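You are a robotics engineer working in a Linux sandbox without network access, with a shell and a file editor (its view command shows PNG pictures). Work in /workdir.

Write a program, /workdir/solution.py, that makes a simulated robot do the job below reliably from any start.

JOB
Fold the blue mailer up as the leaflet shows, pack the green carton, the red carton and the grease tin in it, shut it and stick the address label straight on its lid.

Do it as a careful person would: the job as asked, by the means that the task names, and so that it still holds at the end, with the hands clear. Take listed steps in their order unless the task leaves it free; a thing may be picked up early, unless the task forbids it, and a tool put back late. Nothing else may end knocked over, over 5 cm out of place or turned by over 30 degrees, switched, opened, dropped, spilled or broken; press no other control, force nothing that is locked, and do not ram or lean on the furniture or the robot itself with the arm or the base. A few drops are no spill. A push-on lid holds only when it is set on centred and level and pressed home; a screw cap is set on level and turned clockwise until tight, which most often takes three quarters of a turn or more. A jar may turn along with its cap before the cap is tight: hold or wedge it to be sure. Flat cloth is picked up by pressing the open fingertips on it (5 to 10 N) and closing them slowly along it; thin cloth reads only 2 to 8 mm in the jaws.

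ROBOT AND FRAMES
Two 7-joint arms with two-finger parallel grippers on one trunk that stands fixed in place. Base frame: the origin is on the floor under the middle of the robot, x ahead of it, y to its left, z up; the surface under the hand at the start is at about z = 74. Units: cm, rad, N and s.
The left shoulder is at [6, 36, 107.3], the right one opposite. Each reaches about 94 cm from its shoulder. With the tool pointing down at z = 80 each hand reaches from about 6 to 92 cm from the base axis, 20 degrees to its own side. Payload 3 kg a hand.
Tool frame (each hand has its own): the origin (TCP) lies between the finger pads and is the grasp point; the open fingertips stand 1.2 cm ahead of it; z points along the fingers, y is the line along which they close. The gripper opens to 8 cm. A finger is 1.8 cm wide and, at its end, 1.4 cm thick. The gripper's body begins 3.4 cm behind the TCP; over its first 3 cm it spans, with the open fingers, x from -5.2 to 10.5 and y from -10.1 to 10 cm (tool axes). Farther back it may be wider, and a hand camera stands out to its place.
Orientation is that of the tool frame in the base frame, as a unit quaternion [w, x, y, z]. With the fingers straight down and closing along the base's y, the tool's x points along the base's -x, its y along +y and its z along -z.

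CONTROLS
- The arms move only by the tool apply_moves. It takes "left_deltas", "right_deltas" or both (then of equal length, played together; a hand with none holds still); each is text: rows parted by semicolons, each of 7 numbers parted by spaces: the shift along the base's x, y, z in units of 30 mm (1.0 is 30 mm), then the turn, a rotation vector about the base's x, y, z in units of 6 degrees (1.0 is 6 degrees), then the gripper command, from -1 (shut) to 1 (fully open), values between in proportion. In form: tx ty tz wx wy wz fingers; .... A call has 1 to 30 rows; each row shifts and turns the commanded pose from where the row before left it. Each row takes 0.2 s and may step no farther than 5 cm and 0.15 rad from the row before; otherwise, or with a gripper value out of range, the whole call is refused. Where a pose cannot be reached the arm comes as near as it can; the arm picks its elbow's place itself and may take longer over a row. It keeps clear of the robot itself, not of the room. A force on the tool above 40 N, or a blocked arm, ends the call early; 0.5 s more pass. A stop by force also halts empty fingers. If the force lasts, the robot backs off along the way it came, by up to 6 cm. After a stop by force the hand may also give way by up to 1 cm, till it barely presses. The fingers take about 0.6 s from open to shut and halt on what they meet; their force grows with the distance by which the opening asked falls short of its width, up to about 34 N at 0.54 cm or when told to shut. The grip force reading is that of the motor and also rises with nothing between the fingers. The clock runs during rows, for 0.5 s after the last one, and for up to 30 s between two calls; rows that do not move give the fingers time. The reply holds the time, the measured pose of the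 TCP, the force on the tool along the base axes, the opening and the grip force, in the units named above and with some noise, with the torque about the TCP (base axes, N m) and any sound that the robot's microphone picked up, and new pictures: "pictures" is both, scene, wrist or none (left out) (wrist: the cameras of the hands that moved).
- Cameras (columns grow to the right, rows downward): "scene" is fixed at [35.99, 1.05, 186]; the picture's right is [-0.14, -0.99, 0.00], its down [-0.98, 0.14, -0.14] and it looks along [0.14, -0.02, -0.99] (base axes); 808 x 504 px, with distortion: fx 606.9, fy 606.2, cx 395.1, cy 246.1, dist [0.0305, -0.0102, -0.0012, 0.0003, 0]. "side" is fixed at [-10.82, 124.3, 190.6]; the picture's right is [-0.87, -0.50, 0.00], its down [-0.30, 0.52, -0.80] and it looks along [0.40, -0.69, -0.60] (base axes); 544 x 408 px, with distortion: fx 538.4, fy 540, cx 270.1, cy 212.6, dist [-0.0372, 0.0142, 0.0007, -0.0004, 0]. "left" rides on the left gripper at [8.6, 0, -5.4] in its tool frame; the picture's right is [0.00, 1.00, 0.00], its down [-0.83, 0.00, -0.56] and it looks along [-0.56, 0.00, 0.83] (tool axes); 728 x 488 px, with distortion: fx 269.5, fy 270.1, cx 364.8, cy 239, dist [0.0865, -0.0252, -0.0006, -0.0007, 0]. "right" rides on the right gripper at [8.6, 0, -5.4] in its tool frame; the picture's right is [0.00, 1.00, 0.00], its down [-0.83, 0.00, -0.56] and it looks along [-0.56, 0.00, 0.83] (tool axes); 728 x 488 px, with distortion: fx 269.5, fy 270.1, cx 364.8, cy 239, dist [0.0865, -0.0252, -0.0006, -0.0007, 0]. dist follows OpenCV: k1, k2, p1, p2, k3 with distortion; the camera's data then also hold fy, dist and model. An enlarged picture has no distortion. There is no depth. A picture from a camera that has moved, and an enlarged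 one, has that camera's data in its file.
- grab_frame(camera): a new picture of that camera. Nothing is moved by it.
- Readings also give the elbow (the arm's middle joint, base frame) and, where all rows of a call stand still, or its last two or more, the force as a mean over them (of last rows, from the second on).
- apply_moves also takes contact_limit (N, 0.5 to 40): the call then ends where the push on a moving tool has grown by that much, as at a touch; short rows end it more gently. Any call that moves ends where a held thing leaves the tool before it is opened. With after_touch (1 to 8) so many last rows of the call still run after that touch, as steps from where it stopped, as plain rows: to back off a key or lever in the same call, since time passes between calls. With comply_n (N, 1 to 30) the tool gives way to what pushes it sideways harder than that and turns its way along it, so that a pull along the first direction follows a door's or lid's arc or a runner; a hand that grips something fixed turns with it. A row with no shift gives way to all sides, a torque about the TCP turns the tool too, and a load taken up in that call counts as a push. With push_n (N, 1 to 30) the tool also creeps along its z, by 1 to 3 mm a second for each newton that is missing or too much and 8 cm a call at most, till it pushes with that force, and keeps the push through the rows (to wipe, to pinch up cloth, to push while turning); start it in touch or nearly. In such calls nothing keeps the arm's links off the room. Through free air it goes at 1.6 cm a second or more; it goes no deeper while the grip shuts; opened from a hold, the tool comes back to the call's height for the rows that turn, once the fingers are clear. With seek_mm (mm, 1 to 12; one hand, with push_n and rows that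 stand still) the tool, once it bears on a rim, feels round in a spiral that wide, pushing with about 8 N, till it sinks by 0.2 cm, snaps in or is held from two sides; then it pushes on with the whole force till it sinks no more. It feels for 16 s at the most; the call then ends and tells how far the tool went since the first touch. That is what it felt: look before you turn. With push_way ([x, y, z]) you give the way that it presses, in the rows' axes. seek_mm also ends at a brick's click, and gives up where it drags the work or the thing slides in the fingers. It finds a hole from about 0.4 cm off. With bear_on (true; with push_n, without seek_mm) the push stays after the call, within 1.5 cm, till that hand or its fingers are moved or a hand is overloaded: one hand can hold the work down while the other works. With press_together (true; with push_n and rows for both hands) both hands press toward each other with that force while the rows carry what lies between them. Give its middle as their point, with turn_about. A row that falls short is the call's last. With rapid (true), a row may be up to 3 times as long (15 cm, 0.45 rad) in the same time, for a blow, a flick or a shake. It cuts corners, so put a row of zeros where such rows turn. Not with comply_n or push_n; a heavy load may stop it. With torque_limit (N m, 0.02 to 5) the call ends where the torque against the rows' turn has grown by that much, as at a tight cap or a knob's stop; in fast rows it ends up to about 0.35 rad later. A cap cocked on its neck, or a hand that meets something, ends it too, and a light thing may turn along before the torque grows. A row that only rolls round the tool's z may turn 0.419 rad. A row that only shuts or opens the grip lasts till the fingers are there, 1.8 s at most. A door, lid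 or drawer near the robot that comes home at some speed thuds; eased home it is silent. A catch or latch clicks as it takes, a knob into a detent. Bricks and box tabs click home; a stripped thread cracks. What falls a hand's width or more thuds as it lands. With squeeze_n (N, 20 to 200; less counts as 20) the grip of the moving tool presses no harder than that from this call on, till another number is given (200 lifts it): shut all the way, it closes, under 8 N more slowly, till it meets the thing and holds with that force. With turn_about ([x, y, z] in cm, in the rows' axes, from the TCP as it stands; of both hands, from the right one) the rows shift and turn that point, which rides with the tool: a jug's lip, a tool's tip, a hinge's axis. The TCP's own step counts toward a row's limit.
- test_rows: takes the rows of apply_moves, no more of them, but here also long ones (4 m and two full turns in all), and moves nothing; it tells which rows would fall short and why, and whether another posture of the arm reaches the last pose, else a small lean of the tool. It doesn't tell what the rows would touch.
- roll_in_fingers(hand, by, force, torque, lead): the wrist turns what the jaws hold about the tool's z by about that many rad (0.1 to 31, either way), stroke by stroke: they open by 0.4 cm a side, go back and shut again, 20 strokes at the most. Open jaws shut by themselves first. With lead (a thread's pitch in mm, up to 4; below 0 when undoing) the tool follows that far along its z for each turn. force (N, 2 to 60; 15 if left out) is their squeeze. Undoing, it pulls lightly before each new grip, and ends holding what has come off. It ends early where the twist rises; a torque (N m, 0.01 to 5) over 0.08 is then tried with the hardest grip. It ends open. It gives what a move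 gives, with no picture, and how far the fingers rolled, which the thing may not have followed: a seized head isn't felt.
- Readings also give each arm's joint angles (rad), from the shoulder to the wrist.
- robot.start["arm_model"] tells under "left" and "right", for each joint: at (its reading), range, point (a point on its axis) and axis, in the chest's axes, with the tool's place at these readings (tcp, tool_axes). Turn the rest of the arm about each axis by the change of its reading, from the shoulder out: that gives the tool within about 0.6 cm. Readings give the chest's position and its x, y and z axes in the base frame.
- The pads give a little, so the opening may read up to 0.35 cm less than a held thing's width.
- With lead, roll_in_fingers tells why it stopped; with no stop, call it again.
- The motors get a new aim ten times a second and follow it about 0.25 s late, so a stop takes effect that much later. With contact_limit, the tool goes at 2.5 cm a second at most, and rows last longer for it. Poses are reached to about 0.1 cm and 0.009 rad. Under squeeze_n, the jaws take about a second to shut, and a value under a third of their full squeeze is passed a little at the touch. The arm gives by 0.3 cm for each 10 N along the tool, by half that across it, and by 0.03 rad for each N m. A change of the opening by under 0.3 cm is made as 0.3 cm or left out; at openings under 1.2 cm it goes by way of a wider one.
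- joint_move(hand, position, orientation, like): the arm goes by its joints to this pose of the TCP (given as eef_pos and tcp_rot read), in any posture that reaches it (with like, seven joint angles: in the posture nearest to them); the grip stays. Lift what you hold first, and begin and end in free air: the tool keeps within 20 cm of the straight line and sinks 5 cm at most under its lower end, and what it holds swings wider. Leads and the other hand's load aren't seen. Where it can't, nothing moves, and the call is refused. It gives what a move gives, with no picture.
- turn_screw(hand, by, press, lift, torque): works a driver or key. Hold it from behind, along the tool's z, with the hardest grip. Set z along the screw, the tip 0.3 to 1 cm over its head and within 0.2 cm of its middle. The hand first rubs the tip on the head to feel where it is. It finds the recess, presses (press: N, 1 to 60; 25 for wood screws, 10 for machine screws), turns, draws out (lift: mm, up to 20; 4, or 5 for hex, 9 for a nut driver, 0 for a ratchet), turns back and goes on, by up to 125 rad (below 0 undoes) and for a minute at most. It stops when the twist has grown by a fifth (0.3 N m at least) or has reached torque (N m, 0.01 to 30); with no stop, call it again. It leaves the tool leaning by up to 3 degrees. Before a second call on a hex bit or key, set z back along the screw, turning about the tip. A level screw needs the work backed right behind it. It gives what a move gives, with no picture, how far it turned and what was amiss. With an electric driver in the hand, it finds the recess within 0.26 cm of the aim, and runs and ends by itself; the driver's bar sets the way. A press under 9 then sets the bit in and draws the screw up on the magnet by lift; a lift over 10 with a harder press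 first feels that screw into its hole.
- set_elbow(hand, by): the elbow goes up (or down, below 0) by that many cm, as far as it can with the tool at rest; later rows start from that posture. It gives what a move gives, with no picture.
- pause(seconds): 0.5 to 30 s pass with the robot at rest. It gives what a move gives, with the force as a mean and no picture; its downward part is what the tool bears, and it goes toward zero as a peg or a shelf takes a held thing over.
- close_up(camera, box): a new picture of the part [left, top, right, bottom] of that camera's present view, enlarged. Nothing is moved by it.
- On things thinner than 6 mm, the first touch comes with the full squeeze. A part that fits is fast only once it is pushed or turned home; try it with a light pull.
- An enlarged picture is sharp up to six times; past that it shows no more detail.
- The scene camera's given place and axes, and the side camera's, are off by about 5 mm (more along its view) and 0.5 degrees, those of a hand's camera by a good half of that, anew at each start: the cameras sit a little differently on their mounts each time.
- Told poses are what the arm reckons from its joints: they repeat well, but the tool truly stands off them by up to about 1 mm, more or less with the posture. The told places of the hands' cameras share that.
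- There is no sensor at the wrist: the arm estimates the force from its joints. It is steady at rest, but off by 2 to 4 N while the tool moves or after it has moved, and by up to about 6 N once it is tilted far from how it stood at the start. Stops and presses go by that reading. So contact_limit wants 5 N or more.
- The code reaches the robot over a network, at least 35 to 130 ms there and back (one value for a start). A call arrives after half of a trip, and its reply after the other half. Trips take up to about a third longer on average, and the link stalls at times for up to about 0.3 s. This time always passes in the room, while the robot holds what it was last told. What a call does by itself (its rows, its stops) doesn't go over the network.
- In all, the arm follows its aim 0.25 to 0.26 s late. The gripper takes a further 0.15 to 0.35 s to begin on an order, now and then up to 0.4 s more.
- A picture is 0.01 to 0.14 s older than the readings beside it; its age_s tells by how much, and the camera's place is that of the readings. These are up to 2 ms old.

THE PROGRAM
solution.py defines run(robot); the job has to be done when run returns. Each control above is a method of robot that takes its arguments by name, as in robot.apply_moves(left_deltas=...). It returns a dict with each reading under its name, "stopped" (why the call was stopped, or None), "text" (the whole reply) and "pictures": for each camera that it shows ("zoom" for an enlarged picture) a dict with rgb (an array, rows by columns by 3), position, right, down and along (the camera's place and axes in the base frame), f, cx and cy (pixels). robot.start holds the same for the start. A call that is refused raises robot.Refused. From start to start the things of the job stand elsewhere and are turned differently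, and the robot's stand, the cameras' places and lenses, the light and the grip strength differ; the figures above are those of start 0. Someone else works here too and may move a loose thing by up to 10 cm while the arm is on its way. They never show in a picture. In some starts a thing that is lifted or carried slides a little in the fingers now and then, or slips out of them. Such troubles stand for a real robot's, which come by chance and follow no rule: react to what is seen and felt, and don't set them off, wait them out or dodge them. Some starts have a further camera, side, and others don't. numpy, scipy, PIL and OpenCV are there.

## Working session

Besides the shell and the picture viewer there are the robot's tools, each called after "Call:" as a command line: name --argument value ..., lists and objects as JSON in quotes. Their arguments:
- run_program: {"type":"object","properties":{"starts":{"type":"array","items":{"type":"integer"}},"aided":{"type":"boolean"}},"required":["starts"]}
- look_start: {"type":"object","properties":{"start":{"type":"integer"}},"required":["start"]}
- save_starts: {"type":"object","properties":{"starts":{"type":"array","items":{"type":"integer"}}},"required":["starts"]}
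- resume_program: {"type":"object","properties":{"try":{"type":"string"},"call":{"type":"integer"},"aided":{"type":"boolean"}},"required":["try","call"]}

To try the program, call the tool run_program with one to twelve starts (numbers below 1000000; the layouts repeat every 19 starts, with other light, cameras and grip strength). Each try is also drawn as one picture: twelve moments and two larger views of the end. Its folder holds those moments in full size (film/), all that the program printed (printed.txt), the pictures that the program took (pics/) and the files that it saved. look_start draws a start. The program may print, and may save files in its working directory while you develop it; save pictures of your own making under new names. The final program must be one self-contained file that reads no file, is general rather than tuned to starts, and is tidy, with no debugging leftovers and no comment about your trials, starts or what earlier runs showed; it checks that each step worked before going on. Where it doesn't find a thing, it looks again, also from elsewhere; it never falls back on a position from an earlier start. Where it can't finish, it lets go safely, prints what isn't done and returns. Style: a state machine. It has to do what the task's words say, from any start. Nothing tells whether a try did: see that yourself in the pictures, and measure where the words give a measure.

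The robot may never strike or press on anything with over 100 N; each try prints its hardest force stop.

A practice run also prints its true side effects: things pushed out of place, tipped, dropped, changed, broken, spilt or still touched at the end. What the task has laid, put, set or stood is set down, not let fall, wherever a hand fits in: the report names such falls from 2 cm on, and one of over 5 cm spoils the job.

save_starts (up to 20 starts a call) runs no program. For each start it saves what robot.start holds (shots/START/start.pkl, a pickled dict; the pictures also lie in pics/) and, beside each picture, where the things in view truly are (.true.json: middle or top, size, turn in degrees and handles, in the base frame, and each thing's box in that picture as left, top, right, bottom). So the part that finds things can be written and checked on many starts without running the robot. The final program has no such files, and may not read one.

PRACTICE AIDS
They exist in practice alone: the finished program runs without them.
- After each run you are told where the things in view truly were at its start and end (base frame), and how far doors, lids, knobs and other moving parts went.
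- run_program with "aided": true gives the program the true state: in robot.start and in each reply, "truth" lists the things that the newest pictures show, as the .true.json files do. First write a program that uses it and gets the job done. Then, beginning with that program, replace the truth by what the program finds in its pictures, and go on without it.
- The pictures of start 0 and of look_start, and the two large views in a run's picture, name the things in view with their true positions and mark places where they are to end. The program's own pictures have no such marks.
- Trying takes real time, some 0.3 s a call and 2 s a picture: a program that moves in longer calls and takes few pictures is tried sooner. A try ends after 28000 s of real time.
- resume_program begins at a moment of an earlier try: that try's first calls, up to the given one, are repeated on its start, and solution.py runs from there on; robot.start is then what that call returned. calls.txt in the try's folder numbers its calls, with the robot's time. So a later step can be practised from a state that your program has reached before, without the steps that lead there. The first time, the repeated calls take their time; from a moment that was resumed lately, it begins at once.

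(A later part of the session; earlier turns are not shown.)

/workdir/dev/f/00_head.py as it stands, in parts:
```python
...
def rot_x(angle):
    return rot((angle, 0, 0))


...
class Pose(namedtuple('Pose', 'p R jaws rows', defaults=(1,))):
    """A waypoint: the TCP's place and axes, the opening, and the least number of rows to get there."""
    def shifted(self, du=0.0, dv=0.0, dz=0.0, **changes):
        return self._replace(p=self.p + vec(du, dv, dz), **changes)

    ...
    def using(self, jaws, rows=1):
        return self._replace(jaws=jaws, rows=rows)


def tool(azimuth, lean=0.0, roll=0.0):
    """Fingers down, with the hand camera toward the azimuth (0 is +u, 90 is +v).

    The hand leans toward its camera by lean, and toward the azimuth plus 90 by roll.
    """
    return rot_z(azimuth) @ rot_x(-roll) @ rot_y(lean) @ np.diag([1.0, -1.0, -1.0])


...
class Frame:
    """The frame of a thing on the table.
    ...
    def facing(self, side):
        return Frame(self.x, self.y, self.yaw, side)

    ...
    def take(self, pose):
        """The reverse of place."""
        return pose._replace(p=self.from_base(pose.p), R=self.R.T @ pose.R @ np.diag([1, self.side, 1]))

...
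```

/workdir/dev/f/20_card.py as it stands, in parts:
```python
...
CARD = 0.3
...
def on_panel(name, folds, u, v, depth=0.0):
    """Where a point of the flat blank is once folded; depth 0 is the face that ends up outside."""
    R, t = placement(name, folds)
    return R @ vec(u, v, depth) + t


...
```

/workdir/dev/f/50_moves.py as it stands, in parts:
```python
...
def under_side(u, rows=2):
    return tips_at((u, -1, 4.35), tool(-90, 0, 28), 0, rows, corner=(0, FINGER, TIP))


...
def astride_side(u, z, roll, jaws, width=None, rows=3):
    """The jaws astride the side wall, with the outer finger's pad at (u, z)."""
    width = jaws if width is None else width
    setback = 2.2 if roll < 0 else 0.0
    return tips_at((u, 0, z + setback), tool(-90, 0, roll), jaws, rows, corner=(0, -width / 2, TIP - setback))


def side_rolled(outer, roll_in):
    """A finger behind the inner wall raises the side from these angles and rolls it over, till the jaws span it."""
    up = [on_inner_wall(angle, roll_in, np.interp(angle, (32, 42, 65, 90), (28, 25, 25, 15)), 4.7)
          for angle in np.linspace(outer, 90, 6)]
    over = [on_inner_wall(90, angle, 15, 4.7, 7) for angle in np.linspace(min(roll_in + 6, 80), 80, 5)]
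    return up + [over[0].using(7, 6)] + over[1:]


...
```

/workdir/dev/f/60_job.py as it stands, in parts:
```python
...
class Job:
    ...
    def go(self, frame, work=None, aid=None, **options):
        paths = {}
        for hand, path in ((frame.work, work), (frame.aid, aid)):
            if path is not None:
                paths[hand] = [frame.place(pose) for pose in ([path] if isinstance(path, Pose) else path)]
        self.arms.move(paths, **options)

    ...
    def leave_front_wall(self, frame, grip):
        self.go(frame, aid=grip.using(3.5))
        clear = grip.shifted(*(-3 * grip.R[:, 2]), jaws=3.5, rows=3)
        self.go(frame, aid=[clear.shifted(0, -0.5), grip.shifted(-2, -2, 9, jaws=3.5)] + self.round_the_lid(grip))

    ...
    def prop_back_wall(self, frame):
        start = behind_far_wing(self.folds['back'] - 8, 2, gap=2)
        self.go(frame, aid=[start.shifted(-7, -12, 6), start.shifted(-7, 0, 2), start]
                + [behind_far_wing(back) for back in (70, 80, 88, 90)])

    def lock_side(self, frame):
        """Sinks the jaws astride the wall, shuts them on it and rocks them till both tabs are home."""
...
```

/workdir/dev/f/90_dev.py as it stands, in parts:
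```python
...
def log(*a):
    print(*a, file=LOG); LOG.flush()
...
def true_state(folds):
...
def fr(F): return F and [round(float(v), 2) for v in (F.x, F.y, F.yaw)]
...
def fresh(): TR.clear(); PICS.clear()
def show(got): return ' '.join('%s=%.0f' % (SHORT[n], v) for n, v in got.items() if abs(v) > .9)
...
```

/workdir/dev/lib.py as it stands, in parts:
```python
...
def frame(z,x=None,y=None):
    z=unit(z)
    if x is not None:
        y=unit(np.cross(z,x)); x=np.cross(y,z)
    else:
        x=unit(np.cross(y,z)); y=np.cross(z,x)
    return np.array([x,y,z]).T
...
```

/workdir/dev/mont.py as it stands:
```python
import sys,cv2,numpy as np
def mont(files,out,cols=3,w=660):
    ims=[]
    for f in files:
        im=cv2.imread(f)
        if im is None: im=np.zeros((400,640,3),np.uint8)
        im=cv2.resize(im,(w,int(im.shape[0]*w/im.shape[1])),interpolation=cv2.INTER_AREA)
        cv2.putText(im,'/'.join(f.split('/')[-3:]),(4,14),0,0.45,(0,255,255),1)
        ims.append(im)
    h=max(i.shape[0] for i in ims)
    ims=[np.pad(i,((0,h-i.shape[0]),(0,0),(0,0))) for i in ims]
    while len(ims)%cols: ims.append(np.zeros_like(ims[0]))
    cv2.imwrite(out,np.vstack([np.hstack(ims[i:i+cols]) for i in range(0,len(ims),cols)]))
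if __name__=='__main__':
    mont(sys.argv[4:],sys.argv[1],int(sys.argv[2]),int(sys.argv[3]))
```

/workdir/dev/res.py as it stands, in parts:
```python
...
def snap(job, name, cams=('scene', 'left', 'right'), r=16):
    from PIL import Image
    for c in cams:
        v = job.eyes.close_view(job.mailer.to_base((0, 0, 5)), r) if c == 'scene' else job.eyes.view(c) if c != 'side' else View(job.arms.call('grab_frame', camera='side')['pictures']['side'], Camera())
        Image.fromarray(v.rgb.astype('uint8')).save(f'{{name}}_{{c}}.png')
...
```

View /workdir/runs/110_start27/film.png

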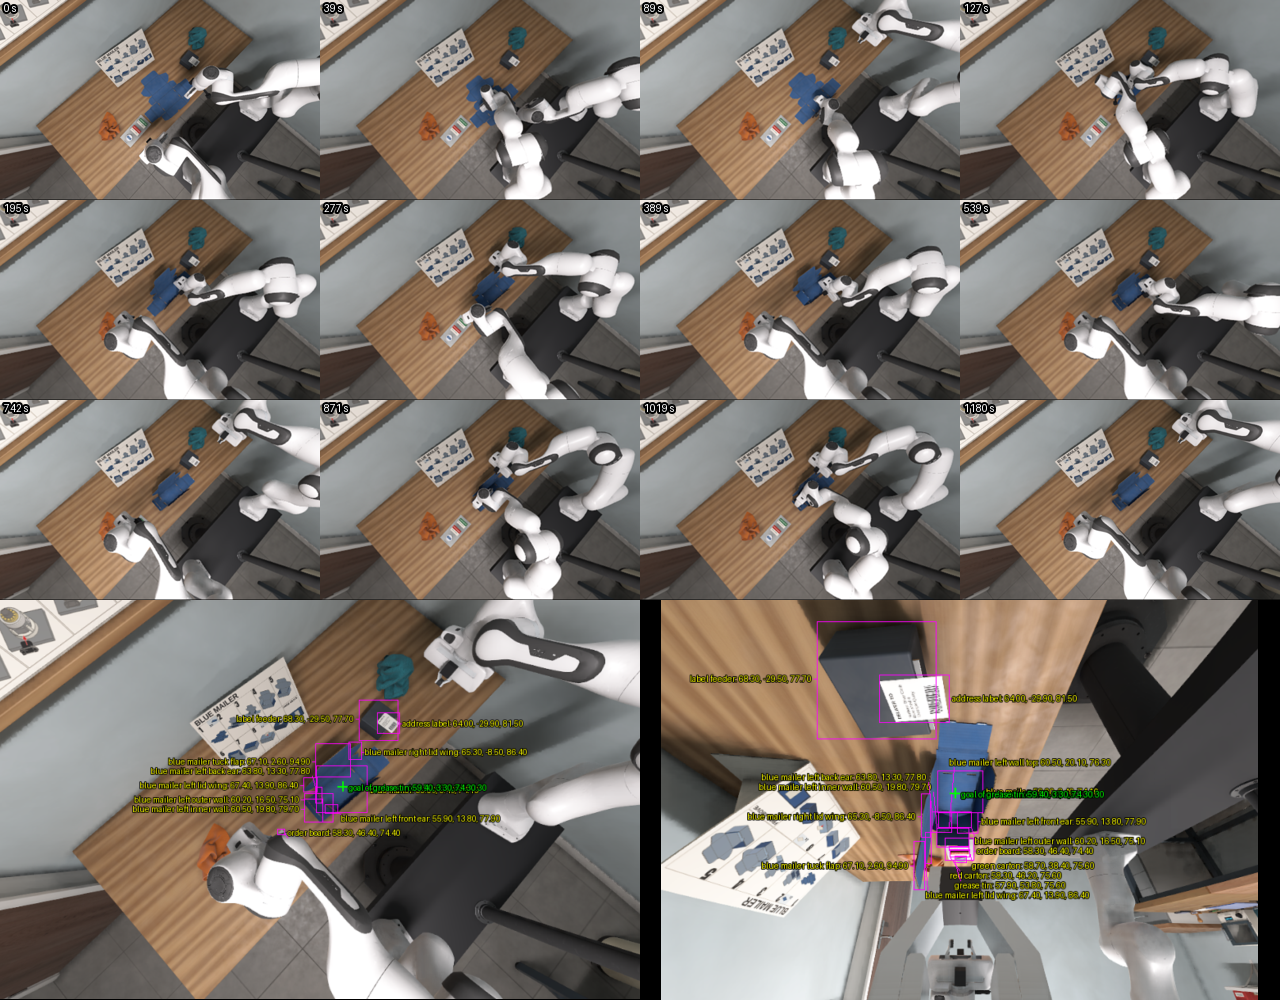

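```bash
cd /workdir; grep -v STATE runs/110_start27/log.txt | sed -n '/^#78 /,/== side_wall call 118/p' | cut -c1-200; echo; grep -v STATE runs/110_start26/log.txt | awk '/== side_wall/{n++} n==1' | cut -c1-200 | tail -22; sed -n 296,312p dev/f/60_job.py; ls runs/110_start27/film runs/110_start27/pics | head -30
```

```text
#90 t=223 fold_ears:1496 | l e0.02 F0,0,-2 o7.99 el21,33 
#91 t=228 fold_ears:1499 | l e0.03 F0,1,-1 o7.99 el27,30 
#92 t=234 pause 
#93 t=236 fold_ears:1503 | l e0.07 F0,0,-1 o7.99 el18,33 
      LOOK fold_ears:1504<side_wall:1468 [58.9, 6.14, -89.83] d=0.02 s=0.77 ERR=0.07 B=66(66) LB=80 LF=77(76) | 
#97 t=240 get_under_side:1516 | l e0.01 F-1,0,1 o0.00 el20,38 | r e0.07 F0,-1,2 o0.29 el20,-22 
#98 t=243 get_under_side:1517 | l e0.21 F0,7,1 o0.00 el27,39 
#99 t=246 get_under_side:1518 | l e0.05 F-1,4,0 o0.00 el28,38 | r e0.11 F0,-4,3 o0.29 el23,-19 
#100 t=252 side_wall:1470 | l e0.07 F0,1,4 o6.95 el26,30 
#101 t=253 leave_front_wall:1314 | r e0.06 F0,-2,0 o3.46 el23,-19 
#102 t=256 leave_front_wall:1316 | r e0.10 F-1,-1,1 o3.96 el12,-32 
#103 t=261 prop_back_wall:1523 | r e0.06 F-1,-2,0 o0.00 el26,-23 
#104 t=266 lock_side:1528 | l e0.06 F0,-1,1 o5.36 el27,25 
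#105 t=269 lock_side:1531 | l e0.06 F-1,-2,0 o2.12 el27,26 
#106 t=271 lock_side:1532 | l e0.18 F-2,-1,5 o0.90 el27,26 
#107 t=272 lock_side:1534 | l e0.17 F0,-2,5 o0.90 el27,27 
#108 t=275 lock_side:1537 | l e0.24 F0,2,5 o1.26 el26,22  heard: click, click
#109 t=278 lock_side:1540 | l e0.05 F0,0,-1 o3.20 el26,22 
#110 t=281 lock_side:1541 | l e0.05 F0,-2,0 o4.50 el12,35 
#111 t=282 side_wall:1481 | r e0.07 F-1,0,2 o0.00 el23,-24 
#112 t=285 stand_back:1280 | l e0.05 F0,0,0 o4.50 el12,37 | r e0.10 F0,-3,1 o0.00 el12,-38 
      LOOK stand_back:1282<side_wall:1484 [59.14, 6.11, -90.04] d=0.28 s=0.74 ERR=0.09 Lo=86(90) Lt=90(86) Li=87(93) LF=89(90) LB=90(90) F=88 B=91 lid=1 | 
        self.look(*['back'] * (frame.side < 0), back_ear, front_ear)
        if min(self.folds[back_ear], self.folds[front_ear]) < 55:
            raise Trouble('an ear is not folded in')

    def get_under_side(self, frame, grip):
        """Lifts the mailer till a finger gets under the side flap, and sets it down again."""
        def lifted(share, rows=2):
            up = max(share, 0)
            tilt = rot_x(12 * up * first) @ rot_y(-4 * up)
            return grip.turned(tilt, grip.p).shifted(dz=(7 if first else 4.6) * share, rows=rows)

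        first = frame.side < 0
        self.go(frame, under_side(28).shifted(dz=12), [lifted(0.3, 3), lifted(1, 5)])
        self.go(frame, [under_side(26), under_side(23.5, 5)])
        self.go(frame, [under_side(u, 3) for u in (23.3, 22.9, 22.4, 22.0)],
                [lifted(share) for share in (0.6, 0.3, 0.1, -0.02)])

runs/110_start27/film:
00_0s.png
01_39s.png
02_89s.png
03_127s.png
04_195s.png
05_277s.png
06_389s.png
07_539s.png
08_742s.png
09_871s.png
10_1019s.png
11_1180s.png

runs/110_start27/pics:
000_left.json
000_left.png
000_right.json
000_right.png
000_scene.json
000_scene.png
000_side.json
000_side.png
002_scene.json
002_scene.png
003_left.json
003_left.png
004_right.json
004_right.png
006_left.json
```

```bash
cd /workdir; grep -v STATE runs/110_start27/log.txt | awk '/== side_wall/{n++} n==1' | cut -c1-200; grep -c . runs/110_start27/calls.txt; grep -n "close_up" runs/110_start27/calls.txt | sed -n 10,20p | cut -c1-100
```

```text
== side_wall call 74
#75 t=185 approach:1288 | r e0.09 F-2,0,-4 o4.00 el14,-27 
      LOOK approach:1289<take_front_wall:1307<side_wall:1462 [50.32, 2.96, -90.23] d=0.03 s=0.81 ERR=0.11 | 
#79 t=190 take_front_wall:1308 | r e0.06 F1,0,0 o0.28 el21,-22 
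#80 t=191 carry:1333 | r e0.07 F-1,-1,-2 o0.28 el19,-22 
#81 t=193 carry:1336 | r e0.03 F-2,0,-2 o0.28 el23,-21 
#82 t=196 carry:1339 | r e0.04 F-1,0,-1 o0.28 el24,-21 
#83 t=196 carry:1344 | r e0.04 F-1,-1,2 o0.28 el24,-21 
      LOOK side_wall:1464 [59.99, 2.98, -90.43] d=0.08 s=0.75 ERR=0.12 B=73(73) | 
#87 t=201 fold_ears:1492 | l e0.10 F-1,3,0 o7.98 el35,30 
#88 t=209 fold_ears:1493 | l e0.07 F0,4,0 o7.98 el26,23 
#89 t=214 pause 
#90 t=217 fold_ears:1496 | l e0.07 F0,1,0 o7.98 el22,32 
#91 t=223 fold_ears:1499 | l e0.07 F0,3,1 o7.98 el28,29 
#92 t=229 pause 
#93 t=231 fold_ears:1503 | l e0.05 F1,2,0 o7.98 el20,33 
      LOOK fold_ears:1504<side_wall:1468 [60.02, 3.03, -90.51] d=0.07 s=0.70 ERR=0.08 B=66(66) LB=81 LF=76(76) | 
#97 t=235 get_under_side:1516 | l e0.06 F-1,2,0 o0.00 el21,38 | r e0.05 F0,-1,-4 o0.28 el21,-24 
#98 t=238 get_under_side:1517 | l e0.28 F3,8,0 o0.00 el28,39 
#99 t=241 get_under_side:1518 | l e0.05 F-1,4,0 o0.00 el28,38 | r e0.19 F-1,-3,2 o0.28 el24,-21 
#100 t=246 side_wall:1470 | l e0.05 F-1,2,2 o6.97 el27,30 
#101 t=248 leave_front_wall:1314 | r e0.06 F0,1,-2 o3.47 el24,-21 
#102 t=250 leave_front_wall:1316 | r e0.03 F1,0,-2 o3.98 el12,-33 
#103 t=256 prop_back_wall:1523 | r e0.17 F2,1,1 o0.00 el26,-24 
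#104 t=261 lock_side:1528 | l e0.25 F0,7,4 o5.49 el28,24 
#105 t=262 lock_side:1531 | l e1.03 F-2,4,1 o4.54 el28,24 stopped in row 1 (left hand): the held thing left the tool; the commanded pose is now the measu
#106 t=264 lock_side:1531 | l e0.83 F0,3,0 o3.64 el28,24 stopped in row 5 (left hand): the held thing left the tool; the commanded pose is now the measu
#107 t=266 lock_side:1531 | l e0.14 F-1,1,2 o2.63 el28,25 
#108 t=268 lock_side:1532 | l e0.07 F-3,5,4 o1.01 el28,25 
#109 t=269 lock_side:1534 | l e0.13 F-2,0,2 o0.98 el28,26 
#110 t=272 lock_side:1537 | l e0.19 F-2,4,5 o1.20 el27,22 
#111 t=274 lock_side:1540 | l e0.07 F0,2,1 o3.25 el27,21 
#112 t=277 lock_side:1541 | l e0.11 F0,2,0 o4.54 el14,34 
#113 t=279 side_wall:1481 | r e0.58 F0,0,-2 o0.00 el23,-25 
#114 t=280 side_wall:1481 | r e0.07 F0,-1,0 o0.00 el23,-25 
#115 t=282 stand_back:1280 | l e0.12 F1,3,1 o4.54 el12,37 | r e0.06 F1,2,-3 o0.00 el12,-38 
      LOOK stand_back:1282<side_wall:1484 [58.23, 3.44, -94.69] d=2.56 s=0.79 ERR=0.19 Lo=49(51) Lt=58(40) Li=49(72) LF=89(81) LB=100(82) F=83 B=78 lid=1 | 
567
76:76 185.2 s close_up
84:84 196.3 s close_up
94:94 231.5 s close_up
116:116 282.3 s close_up
120:120 288.1 s close_up
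128:128 298.7 s close_up
141:141 329.8 s close_up
145:145 334.5 s close_up
153:153 344.5 s close_up
167:167 375.8 s close_up
171:171 382.6 s close_up
```

```bash
cd /workdir; cat > dev/c4.py <<'EOF'
def custom(job):
    job.mailer = Frame(60.02, 3.03, -90.51); frame = job.mailer.facing(-1)
    job.folds.update({'back': 66, 'left back ear': 81, 'left front ear': 76})
    grip = frame.take(job.arms.aim['right'])
    def S(n):
        fresh(); snap(job, n, ('scene', 'left', 'right'), 14); F, got = true_state(job.folds); log('S', n, fr(F), show(got))
    S('a')
    job.go(frame, under_side(22.0, 1)); job.go(frame, side_rolled(32, 14)); S('b')
    job.leave_front_wall(frame, grip); S('c')
    job.prop_back_wall(frame); S('d')
    for i, leg in enumerate(((11.6, 5.6, 15, 7), (11, 5.5, 15, 6.2), (10.5, 5.4, 15, 5.4), (10.4, 4.5, 12, 5.4), (10.3, 3.1, 0, 5.4))):
        job.go(frame, astride_side(*leg)); S('e%d' % i)
    job.to_do = []
EOF
python3 dev/res.py runs/110_start27 99 dev/c4.py
```

```text
side_wall 74 [50.34, 2.95, -90.25]
```

Call:
resume_program --try "runs/110_start27" --call 99 --aided true

```text
start 27: the program ran to its end; ended at 273 s after 39 calls; force stops 0; side effects: order box left side is still touched; order box left inner is still touched; picture: runs/111_start27/film.png
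truly, at the start (base frame, cm): blue mailer middle [56.4, 8.1, 74.1], turned -94.0 degrees; green carton middle [58.7, 38.4, 75.6], turned -177.0 degrees; blue mailer inside top [56.8, 8.0, 74.3], turned -94.0 degrees; red carton middle [58.3, 46.2, 75.6], turned -177.0 degrees; grease tin middle [57.9, 53.8, 75.6], turned -177.0 degrees; address label middle [64.0, -29.9, 81.5], turned -85.0 degrees; blue mailer right front ear middle [46.6, -3.2, 74.1], turned to -0.0 degrees (shut 90.0, open 0.0); blue mailer right outer wall middle [55.5, -5.2, 74.1], turned to -0.0 degrees (shut 90.0, open 0.0); blue mailer right wall top middle [55.2, -9.0, 74.1], turned to 0.0 degrees (shut 90.0, open 0.0); blue mailer right inner wall middle [54.9, -12.7, 74.1], turned to 0.0 degrees (shut 90.0, open 0.0); blue mailer front wall middle [47.4, 8.7, 74.1], turned to 0.0 degrees (shut 90.0, open 0.0); order board middle [58.3, 46.4, 74.4], turned -177.0 degrees; blue mailer right back ear middle [64.5, -4.6, 74.1], turned to 0.0 degrees (shut 90.0, open 0.0); blue mailer left inner wall middle [58.0, 28.8, 74.1], turned to 0.0 degrees (shut 90.0, open 0.0); blue mailer left front ear middle [48.4, 20.7, 74.1], turned to -0.0 degrees (shut 90.0, open 0.0); blue mailer left wall top middle [57.7, 25.1, 74.1], turned to 0.0 degrees (shut 90.0, open 0.0)
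truly, at the end (base frame, cm): blue mailer middle [59.1, 3.3, 74.1], turned -98.0 degrees; green carton middle [58.7, 38.4, 75.6], turned -177.0 degrees; blue mailer inside top [59.5, 3.2, 74.3], turned -98.0 degrees; red carton middle [58.3, 46.2, 75.6], turned -177.0 degrees; grease tin middle [57.9, 53.8, 75.6], turned -177.0 degrees; address label middle [64.0, -29.9, 81.5], turned -85.0 degrees; blue mailer left inner wall middle [60.0, 10.0, 78.8], turned to 55.0 degrees (shut 90.0, open 0.0); blue mailer left outer wall middle [60.4, 13.0, 77.6], turned to 89.6 degrees (shut 90.0, open 0.0); blue mailer left wall top middle [60.4, 12.7, 81.1], turned to 79.3 degrees (shut 90.0, open 0.0); blue mailer right lid wing middle [64.8, -8.9, 86.4], turned to 1.5 degrees (shut 90.0, open 0.0); blue mailer left back ear middle [63.9, 12.1, 77.8], turned to 92.8 degrees (shut 90.0, open 0.0); blue mailer left front ear middle [56.9, 13.2, 77.7], turned to 89.5 degrees (shut 90.0, open 0.0); blue mailer front wall middle [53.1, 4.1, 77.6], turned to 83.6 degrees (shut 90.0, open 0.0); blue mailer back wall middle [65.2, 2.5, 77.6], turned to 81.8 degrees (shut 90.0, open 0.0); blue mailer left lid wing middle [67.8, 13.5, 86.4], turned to 0.0 degrees (shut 90.0, open 0.0); blue mailer right back ear middle [63.6, -9.4, 77.4], turned to -1.1 degrees (shut 90.0, open 0.0)
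truly, parts that move: blue mailer right front ear turns from 90 (shut) to 0 (open) degrees: -0 at the start, -20 to -0 on the way, -8.3 at the end; blue mailer right outer wall turns from 90 (shut) to 0 (open) degrees: -0 at the start, -0 to 0.9 on the way, 0.5 at the end; blue mailer right wall top turns from 90 (shut) to 0 (open) degrees: 0 at the start, 0 to 0 on the way, 0 at the end; blue mailer right inner wall turns from 90 (shut) to 0 (open) degrees: 0 at the start, 0 to 0 on the way, -0 at the end; blue mailer front wall turns from 90 (shut) to 0 (open) degrees: 0 at the start, 0 to 143.7 on the way, 83.6 at the end; blue mailer right back ear turns from 90 (shut) to 0 (open) degrees: 0 at the start, -1.2 to 0.9 on the way, -1.1 at the end; blue mailer left inner wall turns from 90 (shut) to 0 (open) degrees: 0 at the start, 0 to 55.2 on the way, 55 at the end; blue mailer left front ear turns from 90 (shut) to 0 (open) degrees: -0 at the start, -20 to 131.2 on the way, 89.5 at the end
```

```bash
cd /workdir; R=runs/111_start27; cut -c1-200 $R/log.txt | grep -v CAL; python3 dev/mont.py v/m1.png 3 520 $R/{b,c,d,e4}_{scene,left,right}.png
```

```text
S a [60.25, 2.87, -91.17] F=83 B=66 RF=-8 RB=-1 Lo=13 Lt=11 Li=11 LF=76
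#5 t=244  | l e0.07 F-2,3,0 o0.00 el28,38 
#6 t=249  | l e0.04 F1,3,2 o6.97 el27,30 
S b [60.09, 3.1, -89.91] F=84 B=66 RF=-8 Lo=81 Lt=73 Li=14 LF=88 LB=85
#10 t=252 leave_front_wall:1314 | r e0.12 F0,0,-2 o3.47 el24,-21 
#11 t=254 leave_front_wall:1316 | r e0.19 F-1,0,-4 o3.98 el12,-32 
S c [60.07, 3.1, -90.03] F=84 B=66 RF=-8 Lo=81 Lt=76 Li=11 LF=88 LB=85
#15 t=261 prop_back_wall:1523 | r e0.19 F2,-1,-3 o0.00 el26,-24 
S d [59.02, 3.56, -97.87] F=84 B=80 lid=2 Rw=2 Lo=82 Lt=75 Li=12 LF=88 LB=88
#19 t=263  | l e0.06 F0,2,2 o6.97 el28,29 
S e0 [59.01, 3.57, -97.88] F=84 B=80 RB=-1 Rw=2 Lo=81 Lt=83 Li=14 LF=88 LB=87
#23 t=266  | l e0.04 F-1,3,3 o6.22 el28,29 
S e1 [59.03, 3.54, -98.03] F=84 B=81 RB=-1 Rw=2 Lo=85 Lt=82 Li=14 LF=89 LB=93
#27 t=268  | l e0.08 F-1,3,4 o5.43 el28,29 
S e2 [59.07, 3.37, -97.81] F=84 B=81 RB=-1 Rw=2 Lo=88 Lt=82 Li=16 LF=89 LB=96
#31 t=270  | l e0.17 F-2,2,3 o5.40 el28,28 
S e3 [59.09, 3.36, -97.82] F=84 B=82 RB=-1 Rw=2 Lo=90 Lt=76 Li=34 LF=90 LB=99
#35 t=272  | l e0.03 F0,3,2 o5.40 el28,24 
S e4 [59.09, 3.29, -97.71] F=84 B=82 RB=-1 Rw=2 Lo=90 Lt=79 Li=55 LF=90 LB=93
```

```bash
cd /workdir; for f in runs/10[45]_start*/log.txt runs/110*/log.txt; do echo $f $(grep -m1 'LOOK fold_ears' $f | grep -o '\[.*\] d=[0-9.]* \|B=[0-9()]*' | head -2) '->' $(grep -m1 'LOOK stand_back:[0-9]*<side_wall' $f | cut -c38-170); done; cat dev/f/20_card.py
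```

```text
runs/104_start29/log.txt [61.99, -5.93, -90.21] d=0.10 B=65(65) -> 1446 [62.03, -6.04, -91.12] d=0.28 s=0.69 ERR=0.13 Lo=84 Lt=91 Li=87 LF=90 LB=90 F=88 B=90 lid=2 |
runs/104_start32/log.txt [59.98, -9.53, -89.93] d=0.09 B=64(65) -> 1446 [60.33, -9.56, -90.1] d=0.37 s=0.83 ERR=0.05 Lo=90 Lt=89 Li=87 LF=89 LB=90 F=88 B=91 lid=1(2) |
runs/104_start33/log.txt [59.44, 4.57, -89.92] d=0.03 B=64(63) -> 1446 [59.56, 4.6, -89.94] d=0.13 s=0.69 ERR=0.16 Lo=89(90) Lt=87(81) Li=87(99) LF=90(90) LB=90 F=88 B=91 lid=1 |
runs/104_start34/log.txt [53.87, -9.04, -90.29] d=0.04 B=63(62) -> 1446 [53.97, -9.24, -91.61] d=0.46 s=0.84 ERR=0.11 Lo=90 Lt=89 Li=87 LF=90 LB=90 F=88 B=90 lid=2(2) |
runs/105_start19/log.txt [56.5, -1.04, -90.18] d=0.06 B=64(64) -> 1446 [56.52, -1.13, -90.49] d=0.15 s=0.76 ERR=0.13 Lo=89 Lt=88 Li=87 LF=89 LB=90 F=88 B=91 lid=1 |
runs/105_start21/log.txt [59.54, -10.41, -90.2] d=0.03 B=64(65) -> 1446 [59.59, -10.49, -90.14] d=0.11 s=0.81 ERR=0.05 Lo=90 Lt=91 Li=87 LF=90 LB=89 F=87 B=90 lid=2(2) |
runs/105_start22/log.txt [54.53, 3.07, -90.14] d=0.13 B=66(65) -> 1446 [54.25, 2.89, -91.28] d=0.54 s=0.85 ERR=0.17 Lo=89(90) Lt=86(80) Li=87 LF=90 LB=89 F=87 B=89 lid=1 |
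runs/105_start25/log.txt [58.01, 8.54, -89.11] d=0.12 B=65(65) -> 1446 [58.12, 8.51, -89.7] d=0.22 s=0.77 ERR=0.09 Lo=86(90) Lt=89(81) Li=87(98) LF=89(90) LB=89(90) F=88 B=91 lid=2(2) |
runs/105_start26/log.txt [58.9, 6.13, -89.83] d=0.14 B=64(64) -> 1446 [58.85, 6.04, -91.54] d=0.40 s=0.75 ERR=0.13 Lo=86(90) Lt=90(84) Li=87(96) LF=89(90) LB=90(90) F=88 B=90 lid=1 |
runs/105_start35/log.txt [59.57, -1.98, -90.35] d=0.13 B=63(63) -> 1446 [59.48, -2.1, -91.6] d=0.37 s=0.72 ERR=0.13 Lo=86 Lt=84 Li=87 LF=89 LB=90 F=88 B=90 lid=1 | RF=-11
runs/105_start36/log.txt [60.1, 5.16, -89.92] d=0.17 B=65(64) -> 1446 [60.13, 5.09, -90.12] d=0.11 s=0.68 ERR=0.05 Lo=89(90) Lt=88(81) Li=87(98) LF=90(90) LB=90(90) F=88 B=91 lid=1 |
runs/105_start37/log.txt [60.03, -9.97, -90.02] d=0.02 B=65(65) -> 1446 [60.08, -10.07, -90.06] d=0.12 s=0.81 ERR=0.10 Lo=84 Lt=91 Li=87 LF=90 LB=90 F=88 B=90 lid=1(1) |
runs/110_start19/log.txt [56.49, -0.91, -90.14] d=0.14 B=65(65) -> 1484 [56.72, -0.93, -90.5] d=0.29 s=0.75 ERR=0.12 Lo=85 Lt=90(80) Li=87 LF=89 LB=90 F=88 B=92 lid=1 |
runs/110_start20/log.txt [50.52, -6.5, -90.43] d=0.09 B=65(66) -> 1484 [50.49, -6.74, -91.35] d=0.41 s=0.74 ERR=0.10 Lo=84 Lt=87 Li=87 LF=75 LB=78 F=87 B=89 lid=3(2) |
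runs/110_start21/log.txt [59.5, -10.35, -90.19] d=0.05 B=64(64) -> 1484 [59.52, -10.49, -90.73] d=0.24 s=0.82 ERR=0.03 Lo=86 Lt=54 Li=50 LF=90 LB=90 F=88 B=90 lid=2(2) |
runs/110_start25/log.txt [58.09, 8.54, -89.13] d=0.08 B=65(65) -> 1484 [58.15, 8.58, -90.1] d=0.24 s=0.77 ERR=0.08 Lo=86(90) Lt=86(84) Li=87(96) LF=89(90) LB=89(90) F=88 B=90 lid=2(2) |
runs/110_start26/log.txt [58.9, 6.14, -89.83] d=0.02 B=66(66) -> 1484 [59.14, 6.11, -90.04] d=0.28 s=0.74 ERR=0.09 Lo=86(90) Lt=90(86) Li=87(93) LF=89(90) LB=90(90) F=88 B=91 lid=1 |
runs/110_start27/log.txt [60.02, 3.03, -90.51] d=0.07 B=66(66) -> 1484 [58.23, 3.44, -94.69] d=2.56 s=0.79 ERR=0.19 Lo=49(51) Lt=58(40) Li=49(72) LF=89(81) LB=100(82) F=83 B=78 lid=1 |
runs/110_start30/log.txt [52.1, -1.43, -90.17] d=0.20 B=64(65) -> 1484 [52.25, -1.46, -90.09] d=0.16 s=0.78 ERR=0.08 Lo=84 Lt=90 Li=87 LF=89 LB=90 F=88 B=91 lid=2 |
runs/110_start35/log.txt [59.55, -2.03, -90.21] d=0.09 B=65(65) -> 1484 [59.39, -2.11, -91.08] d=0.33 s=0.71 ERR=0.12 Lo=86 Lt=89 Li=87 LF=89 LB=90 F=88 B=89 lid=1 | RF=-11
# ---------------------------------------------------------------- the mailer's blank

CARD = 0.3
HALF_DEPTH = 5.66       # from the floor's middle to the front and back creases
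WALL = 6.9              # the front wall's height
RIDGE = 23.53           # the tuck flap's crease on the blank
RIM = 7.05              # the height of the shut lid
LABEL_U = 2.0           # where the leaflet shows the label on the lid
END = {1: 'right', -1: 'left'}

Panel = namedtuple('Panel', 'parent hinge outward outline')


def blank_panels():
    """Each panel: what it hangs on, a point of its crease, its way out from there, its flat outline."""
    def both(half):
        return np.array(half + [(-u, v) for u, v in reversed(half)])

    panels = {
        'floor': Panel(None, (0, 5.66), (0, -1), both([(9.83, -5.66), (9.83, 5.66)])),
        'front': Panel('floor', (0, -5.66), (0, -1), both([(9.58, -5.66), (9.58, -12.56)])),
        'back': Panel('floor', (0, 5.66), (0, 1), both([(9.58, 5.66), (9.58, 12.6)])),
        'lid': Panel('back', (0, 12.59), (0, 1), both([(8.8, 12.59), (8.8, 23.58)])),
        'tuck': Panel('lid', (0, RIDGE), (0, 1), both([(8.26, RIDGE), (8.26, 27.7), (7.6, 29.2), (6.1, 29.88)]))}
    ear = [(9.48, 12.38), (12.3, 12.2), (14.8, 10.8), (14.8, 6.35), (14.35, 5.96), (9.48, 5.96)]
    wing = [(8.7, 12.83), (9.7, 12.95), (10.7, 13.35), (11.8, 14.05), (12.9, 15.1), (14.72, 17.5),
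            (14.72, 20.8), (8.7, 22.93)]
    for sign, end in END.items():
        for name, parent, outline in (
                ('outer', 'floor', [(9.83, -5.8), (16.85, -5.8), (16.85, 5.8), (9.83, 5.8)]),
                ('top', end + ' outer', [(16.73, -5.42), (17.41, -5.4), (17.41, 5.4), (16.73, 5.42)]),
                ('inner', end + ' top', [(17.41, -5.4), (24.16, -5.1), (24.16, 5.1), (17.41, 5.4)]),
                ('front ear', 'front', [(u, -v) for u, v in ear]),
                ('back ear', 'back', ear),
                ('wing', 'lid', wing)):
            panels[f'{end} {name}'] = Panel(parent, (sign * outline[0][0], 0), (sign, 0),
                                            np.array(outline) * (sign, 1))
    return panels


PANELS = blank_panels()


def placement(name, folds):
    """The turn and shift that take a panel from the flat blank into the mailer's frame."""
    panel = PANELS[name]
    R, t = placement(panel.parent, folds) if panel.parent else (np.eye(3), np.zeros(3))
    hinge = vec(*panel.hinge, CARD / 2)
    Q = rot(vec(panel.outward[1], -panel.outward[0], 0) * folds.get(name, 0.0))
    return R @ Q, t + R @ (hinge - Q @ hinge)


def on_panel(name, folds, u, v, depth=0.0):
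    """Where a point of the flat blank is once folded; depth 0 is the face that ends up outside."""
    R, t = placement(name, folds)
    return R @ vec(u, v, depth) + t


def finger_points(jaws, fingers):
    """The fingers' edges in the tool frame, from the tips back."""
    z = np.arange(TIP, -2.6, -0.1)
    half_width = np.interp(-z, [-TIP, -0.93, 0.67, 2.57], [0.55, 0.87, 0.87, 1.0])
    thickness = np.interp(-z, [0.67, 2.57], [FINGER, 2.8])
    return np.array([[sx * half_width[i], sy * (jaws / 2 + outer * thickness[i]), z[i]]
                     for i in range(len(z)) for sy in fingers for sx in (-1, 1) for outer in (0, 1)])


def touching(name, folds, R, jaws, along, lever, rows=2, gap=0.0, fingers=(1,)):
    """The pose at which the fingers bear on a panel's outer face.

    The fingertip's nearest corner is lever from the crease, and its middle at along on the crease.
    """
    panel = PANELS[name]
    out = vec(*panel.outward, 0)
    crease = np.abs(np.cross(out, rise(1)))
    hinge = vec(*panel.hinge, 0) @ out
    Q, t = placement(name, folds)
    points = finger_points(jaws, fingers) @ R.T @ Q
    tip = points[:4 * len(fingers)]
    p = out * (hinge + lever - (tip @ out).min()) + crease * (along - (tip @ crease).mean())
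    points = points + p
    span = panel.outline @ crease[:2]
    over = ((points @ out <= (panel.outline @ out[:2]).max())
            & (points @ crease >= span.min()) & (points @ crease <= span.max()))
    return Pose(Q @ (p - rise(points[over, 2].max() + gap)) + t, R, jaws, rows)
```

View /workdir/v/m1.png

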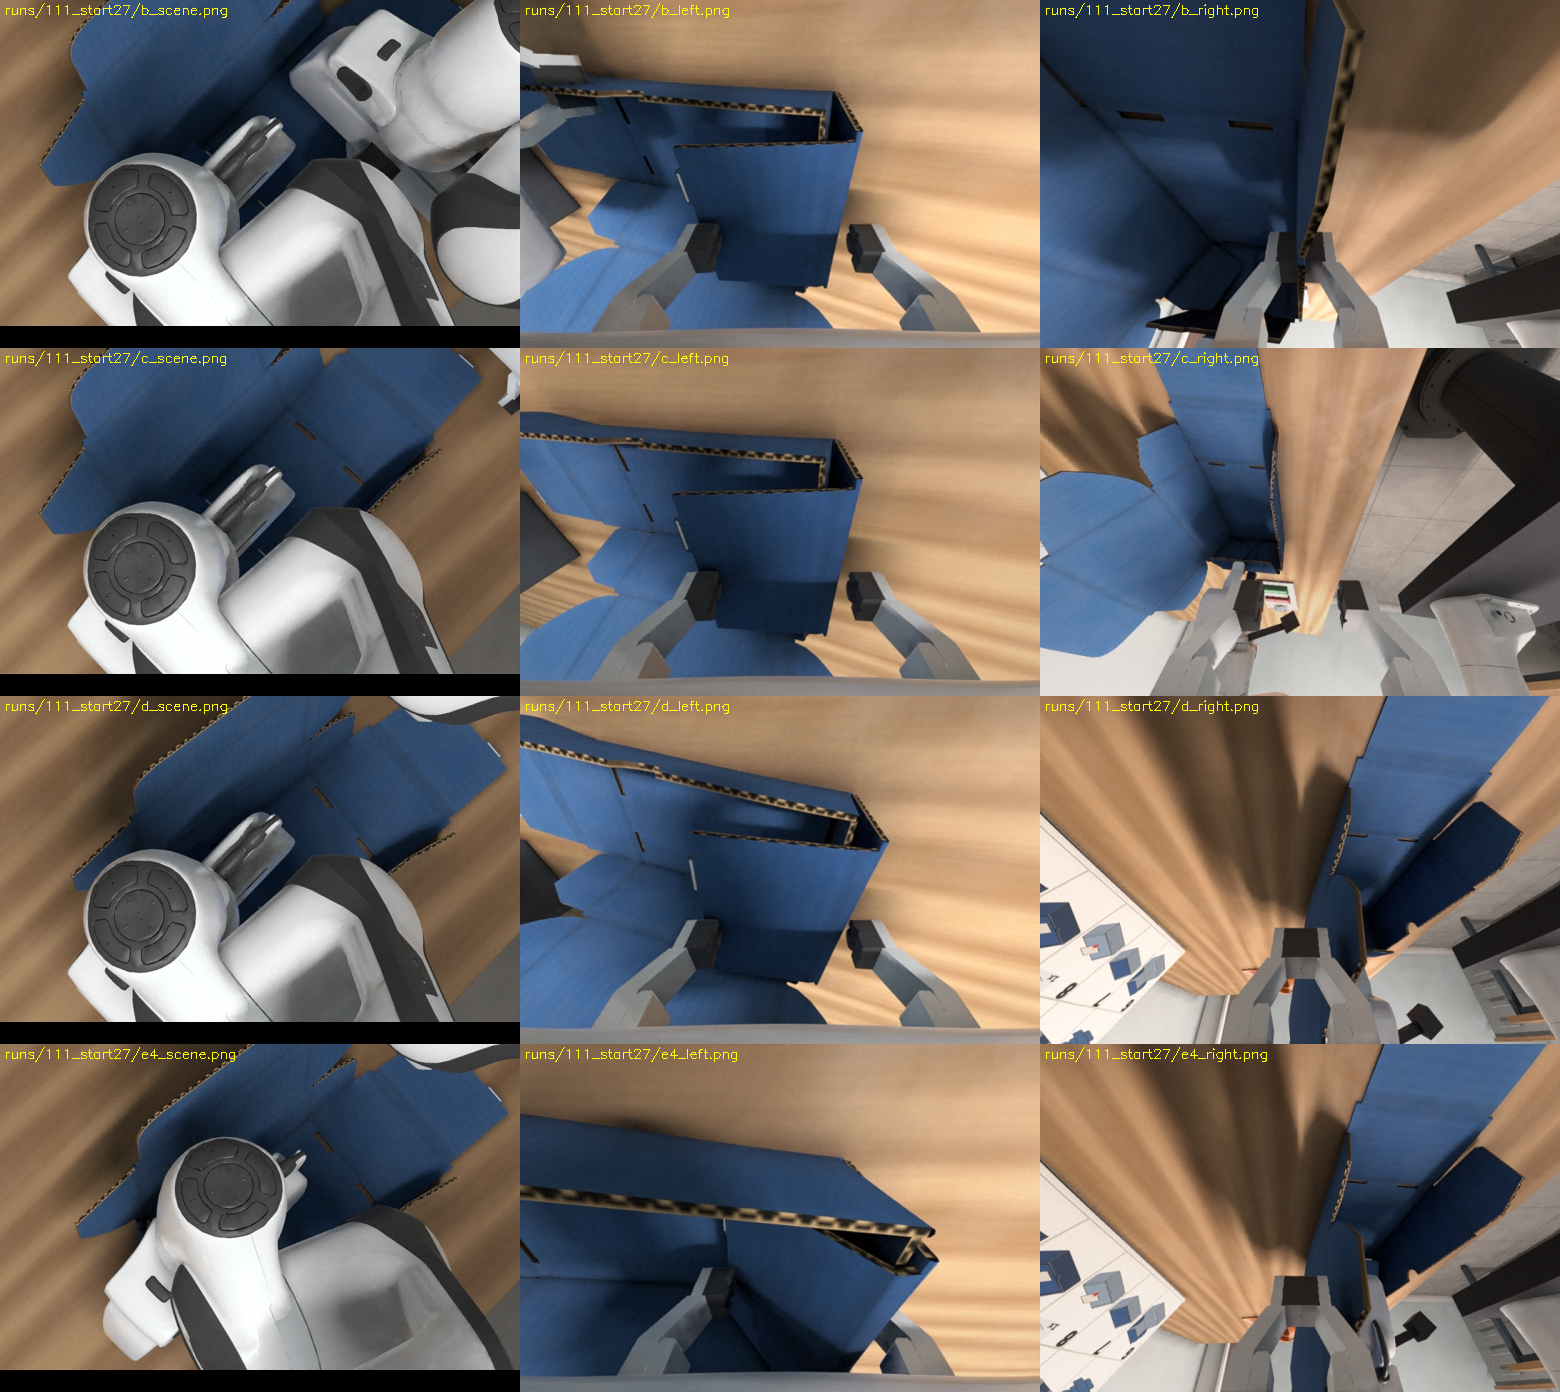

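```bash
cd /workdir; cat > dev/c4.py <<'EOF'
J = 0.4
def astride_far_wing(back, jaws, lid=0.0, rows=3):
    return Pose(on_panel('left wing', {'back': back, 'lid': lid}, -13, 20, CARD / 2), rot_x(lid) @ tool(180, 15), jaws, rows)
def custom(job):
    job.mailer = Frame(60.02, 3.03, -90.51); frame = job.mailer.facing(-1)
    job.folds.update({'back': 66, 'left back ear': 81, 'left front ear': 76})
    job.arms.aim['left'] = job.arms.aim['left'].using(7); job.arms.aim['right'] = job.arms.aim['right'].using(4)
    def S(n):
        fresh(); snap(job, n, ('scene', 'left', 'right'), 14); F, got = true_state(job.folds); log('S', n, fr(F), show(got))
    start = astride_far_wing(66, 4.5)
    job.go(frame, aid=[start.shifted(-7, -10, 6, rows=1), start.shifted(-6, 0, 2, rows=1), start]); S('a')
    job.go(frame, aid=[astride_far_wing(70, 2.4), astride_far_wing(78, 1.6, 1), astride_far_wing(86, 1.3, 3)]); S('b')
    job.go(frame, aid=[astride_far_wing(90, J, 4, 5)]); S('c')
    job.lock_side(frame); S('d')
    end = astride_far_wing(90, 3, 4, 4)
    job.go(frame, aid=[end, end.shifted(-5, 0, 5)]); S('e')
    job.to_do = []
EOF
python3 dev/res.py runs/110_start27 102 dev/c4.py
```

```text
side_wall 74 [50.34, 2.95, -90.25]
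```

Call:
resume_program --try "runs/110_start27" --call 102 --aided true

```text
start 27: the program ran to its end; ended at 289 s after 31 calls; force stops 0; side effects: none; picture: runs/112_start27/film.png
truly, at the start (base frame, cm): blue mailer middle [56.4, 8.1, 74.1], turned -94.0 degrees; green carton middle [58.7, 38.4, 75.6], turned -177.0 degrees; blue mailer inside top [56.8, 8.0, 74.3], turned -94.0 degrees; red carton middle [58.3, 46.2, 75.6], turned -177.0 degrees; grease tin middle [57.9, 53.8, 75.6], turned -177.0 degrees; address label middle [64.0, -29.9, 81.5], turned -85.0 degrees; blue mailer right front ear middle [46.6, -3.2, 74.1], turned to -0.0 degrees (shut 90.0, open 0.0); blue mailer right outer wall middle [55.5, -5.2, 74.1], turned to -0.0 degrees (shut 90.0, open 0.0); blue mailer right wall top middle [55.2, -9.0, 74.1], turned to 0.0 degrees (shut 90.0, open 0.0); blue mailer right inner wall middle [54.9, -12.7, 74.1], turned to 0.0 degrees (shut 90.0, open 0.0); blue mailer front wall middle [47.4, 8.7, 74.1], turned to 0.0 degrees (shut 90.0, open 0.0); order board middle [58.3, 46.4, 74.4], turned -177.0 degrees; blue mailer right back ear middle [64.5, -4.6, 74.1], turned to 0.0 degrees (shut 90.0, open 0.0); blue mailer left inner wall middle [58.0, 28.8, 74.1], turned to 0.0 degrees (shut 90.0, open 0.0); blue mailer left front ear middle [48.4, 20.7, 74.1], turned to -0.0 degrees (shut 90.0, open 0.0); blue mailer left wall top middle [57.7, 25.1, 74.1], turned to 0.0 degrees (shut 90.0, open 0.0)
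truly, at the end (base frame, cm): blue mailer middle [58.6, 3.0, 74.1], turned -99.0 degrees; green carton middle [58.7, 38.4, 75.6], turned -177.0 degrees; blue mailer inside top [59.0, 2.9, 74.3], turned -99.0 degrees; red carton middle [58.3, 46.2, 75.6], turned -177.0 degrees; grease tin middle [57.9, 53.8, 75.6], turned -177.0 degrees; address label middle [64.0, -29.9, 81.5], turned -85.0 degrees; blue mailer right lid wing middle [64.8, -9.4, 86.3], turned to 0.1 degrees (shut 90.0, open 0.0); blue mailer tuck flap middle [68.2, 1.5, 94.7], turned to -0.1 degrees (shut 90.0, open 0.0); blue mailer right back ear middle [63.0, -9.9, 77.4], turned to -1.1 degrees (shut 90.0, open 0.0); blue mailer lid middle [66.6, 1.7, 86.3], turned to 1.0 degrees (shut 90.0, open 0.0); blue mailer left wall top middle [60.8, 17.0, 79.8], turned to 39.4 degrees (shut 90.0, open 0.0); blue mailer left inner wall middle [60.3, 13.8, 81.2], turned to 71.8 degrees (shut 90.0, open 0.0); blue mailer left lid wing middle [68.3, 12.8, 86.3], turned to 0.0 degrees (shut 90.0, open 0.0); blue mailer right wall top middle [55.9, -13.9, 74.2], turned to 0.0 degrees (shut 90.0, open 0.0); label feeder middle [68.3, -29.5, 77.7], turned -85.0 degrees; blue mailer right outer wall middle [56.5, -10.2, 74.2], turned to 0.5 degrees (shut 90.0, open 0.0)
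truly, parts that move: blue mailer right front ear turns from 90 (shut) to 0 (open) degrees: -0 at the start, -8.3 to -0 on the way, -8.3 at the end; blue mailer right outer wall turns from 90 (shut) to 0 (open) degrees: -0 at the start, -0 to 1.2 on the way, 0.5 at the end; blue mailer right wall top turns from 90 (shut) to 0 (open) degrees: 0 at the start, 0 to 0 on the way, 0 at the end; blue mailer right inner wall turns from 90 (shut) to 0 (open) degrees: 0 at the start, 0 to 0 on the way, -0 at the end; blue mailer front wall turns from 90 (shut) to 0 (open) degrees: 0 at the start, 0 to 84 on the way, 84 at the end; blue mailer right back ear turns from 90 (shut) to 0 (open) degrees: 0 at the start, -1.2 to 0 on the way, -1.1 at the end; blue mailer left inner wall turns from 90 (shut) to 0 (open) degrees: 0 at the start, 0 to 123.3 on the way, 71.8 at the end; blue mailer left front ear turns from 90 (shut) to 0 (open) degrees: -0 at the start, -0 to 89.9 on the way, 89.6 at the end
```

```bash
cd /workdir; R=runs/112_start27; cut -c1-200 $R/log.txt | grep -v CAL; python3 dev/mont.py v/m1.png 2 640 $R/{a,b,c}_{left,right}.png
```

```text
#2 t=254  | r e0.05 F-1,-1,-3 o4.48 el29,-23 
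S a [60.1, 3.09, -90.0] F=84 B=66 RB=-1 Lo=84 Lt=72 Li=11 LF=88 LB=87
#6 t=258  | r e0.11 F1,-1,-2 o1.29 el25,-24 
S b [58.65, 3.19, -101.67] F=84 lid=6 RB=-1 Rw=2 Lo=84 Lt=70 Li=13 LF=88 LB=88
#10 t=261  | r e0.30 F1,1,1 o0.64 el24,-24 
S c [58.47, 3.14, -102.33] F=84 lid=6 RB=-1 Rw=-12 Lo=84 Lt=72 Li=12 LF=88 LB=88
#14 t=267 lock_side:1528 | l e0.06 F0,3,1 o5.43 el28,24 
#15 t=270 lock_side:1531 | l e0.18 F-1,0,1 o2.38 el28,25 
#16 t=272 lock_side:1532 | l e0.12 F-2,2,0 o1.06 el28,25 
#17 t=273 lock_side:1534 | l e0.37 F-3,-3,0 o1.06 el28,26 
#18 t=274 lock_side:1534 | l e0.34 F-3,-4,1 o1.09 el28,26 
#19 t=276 lock_side:1534 | l e0.37 F-2,-5,0 o1.12 el28,26 
#20 t=277 lock_side:1534 | l e0.38 F-2,-3,0 o1.18 el28,27 
#21 t=280 lock_side:1537 | l e0.46 F-4,1,9 o1.34 el26,22 
#22 t=281 lock_side:1540 | l e0.04 F3,0,2 o3.25 el27,21 
#23 t=284 lock_side:1541 | l e0.14 F0,2,-1 o4.45 el14,34 
S d [58.61, 2.88, -99.37] B=80 lid=2 tuck=-8 Ro=1 RF=-8 RB=-1 Rw=-9 Lt=39
#27 t=288  | r e0.11 F0,1,-2 o3.05 el22,-27 
S e [58.45, 2.76, -98.65] lid=1 RB=-1 Lt=39 Li=72
```

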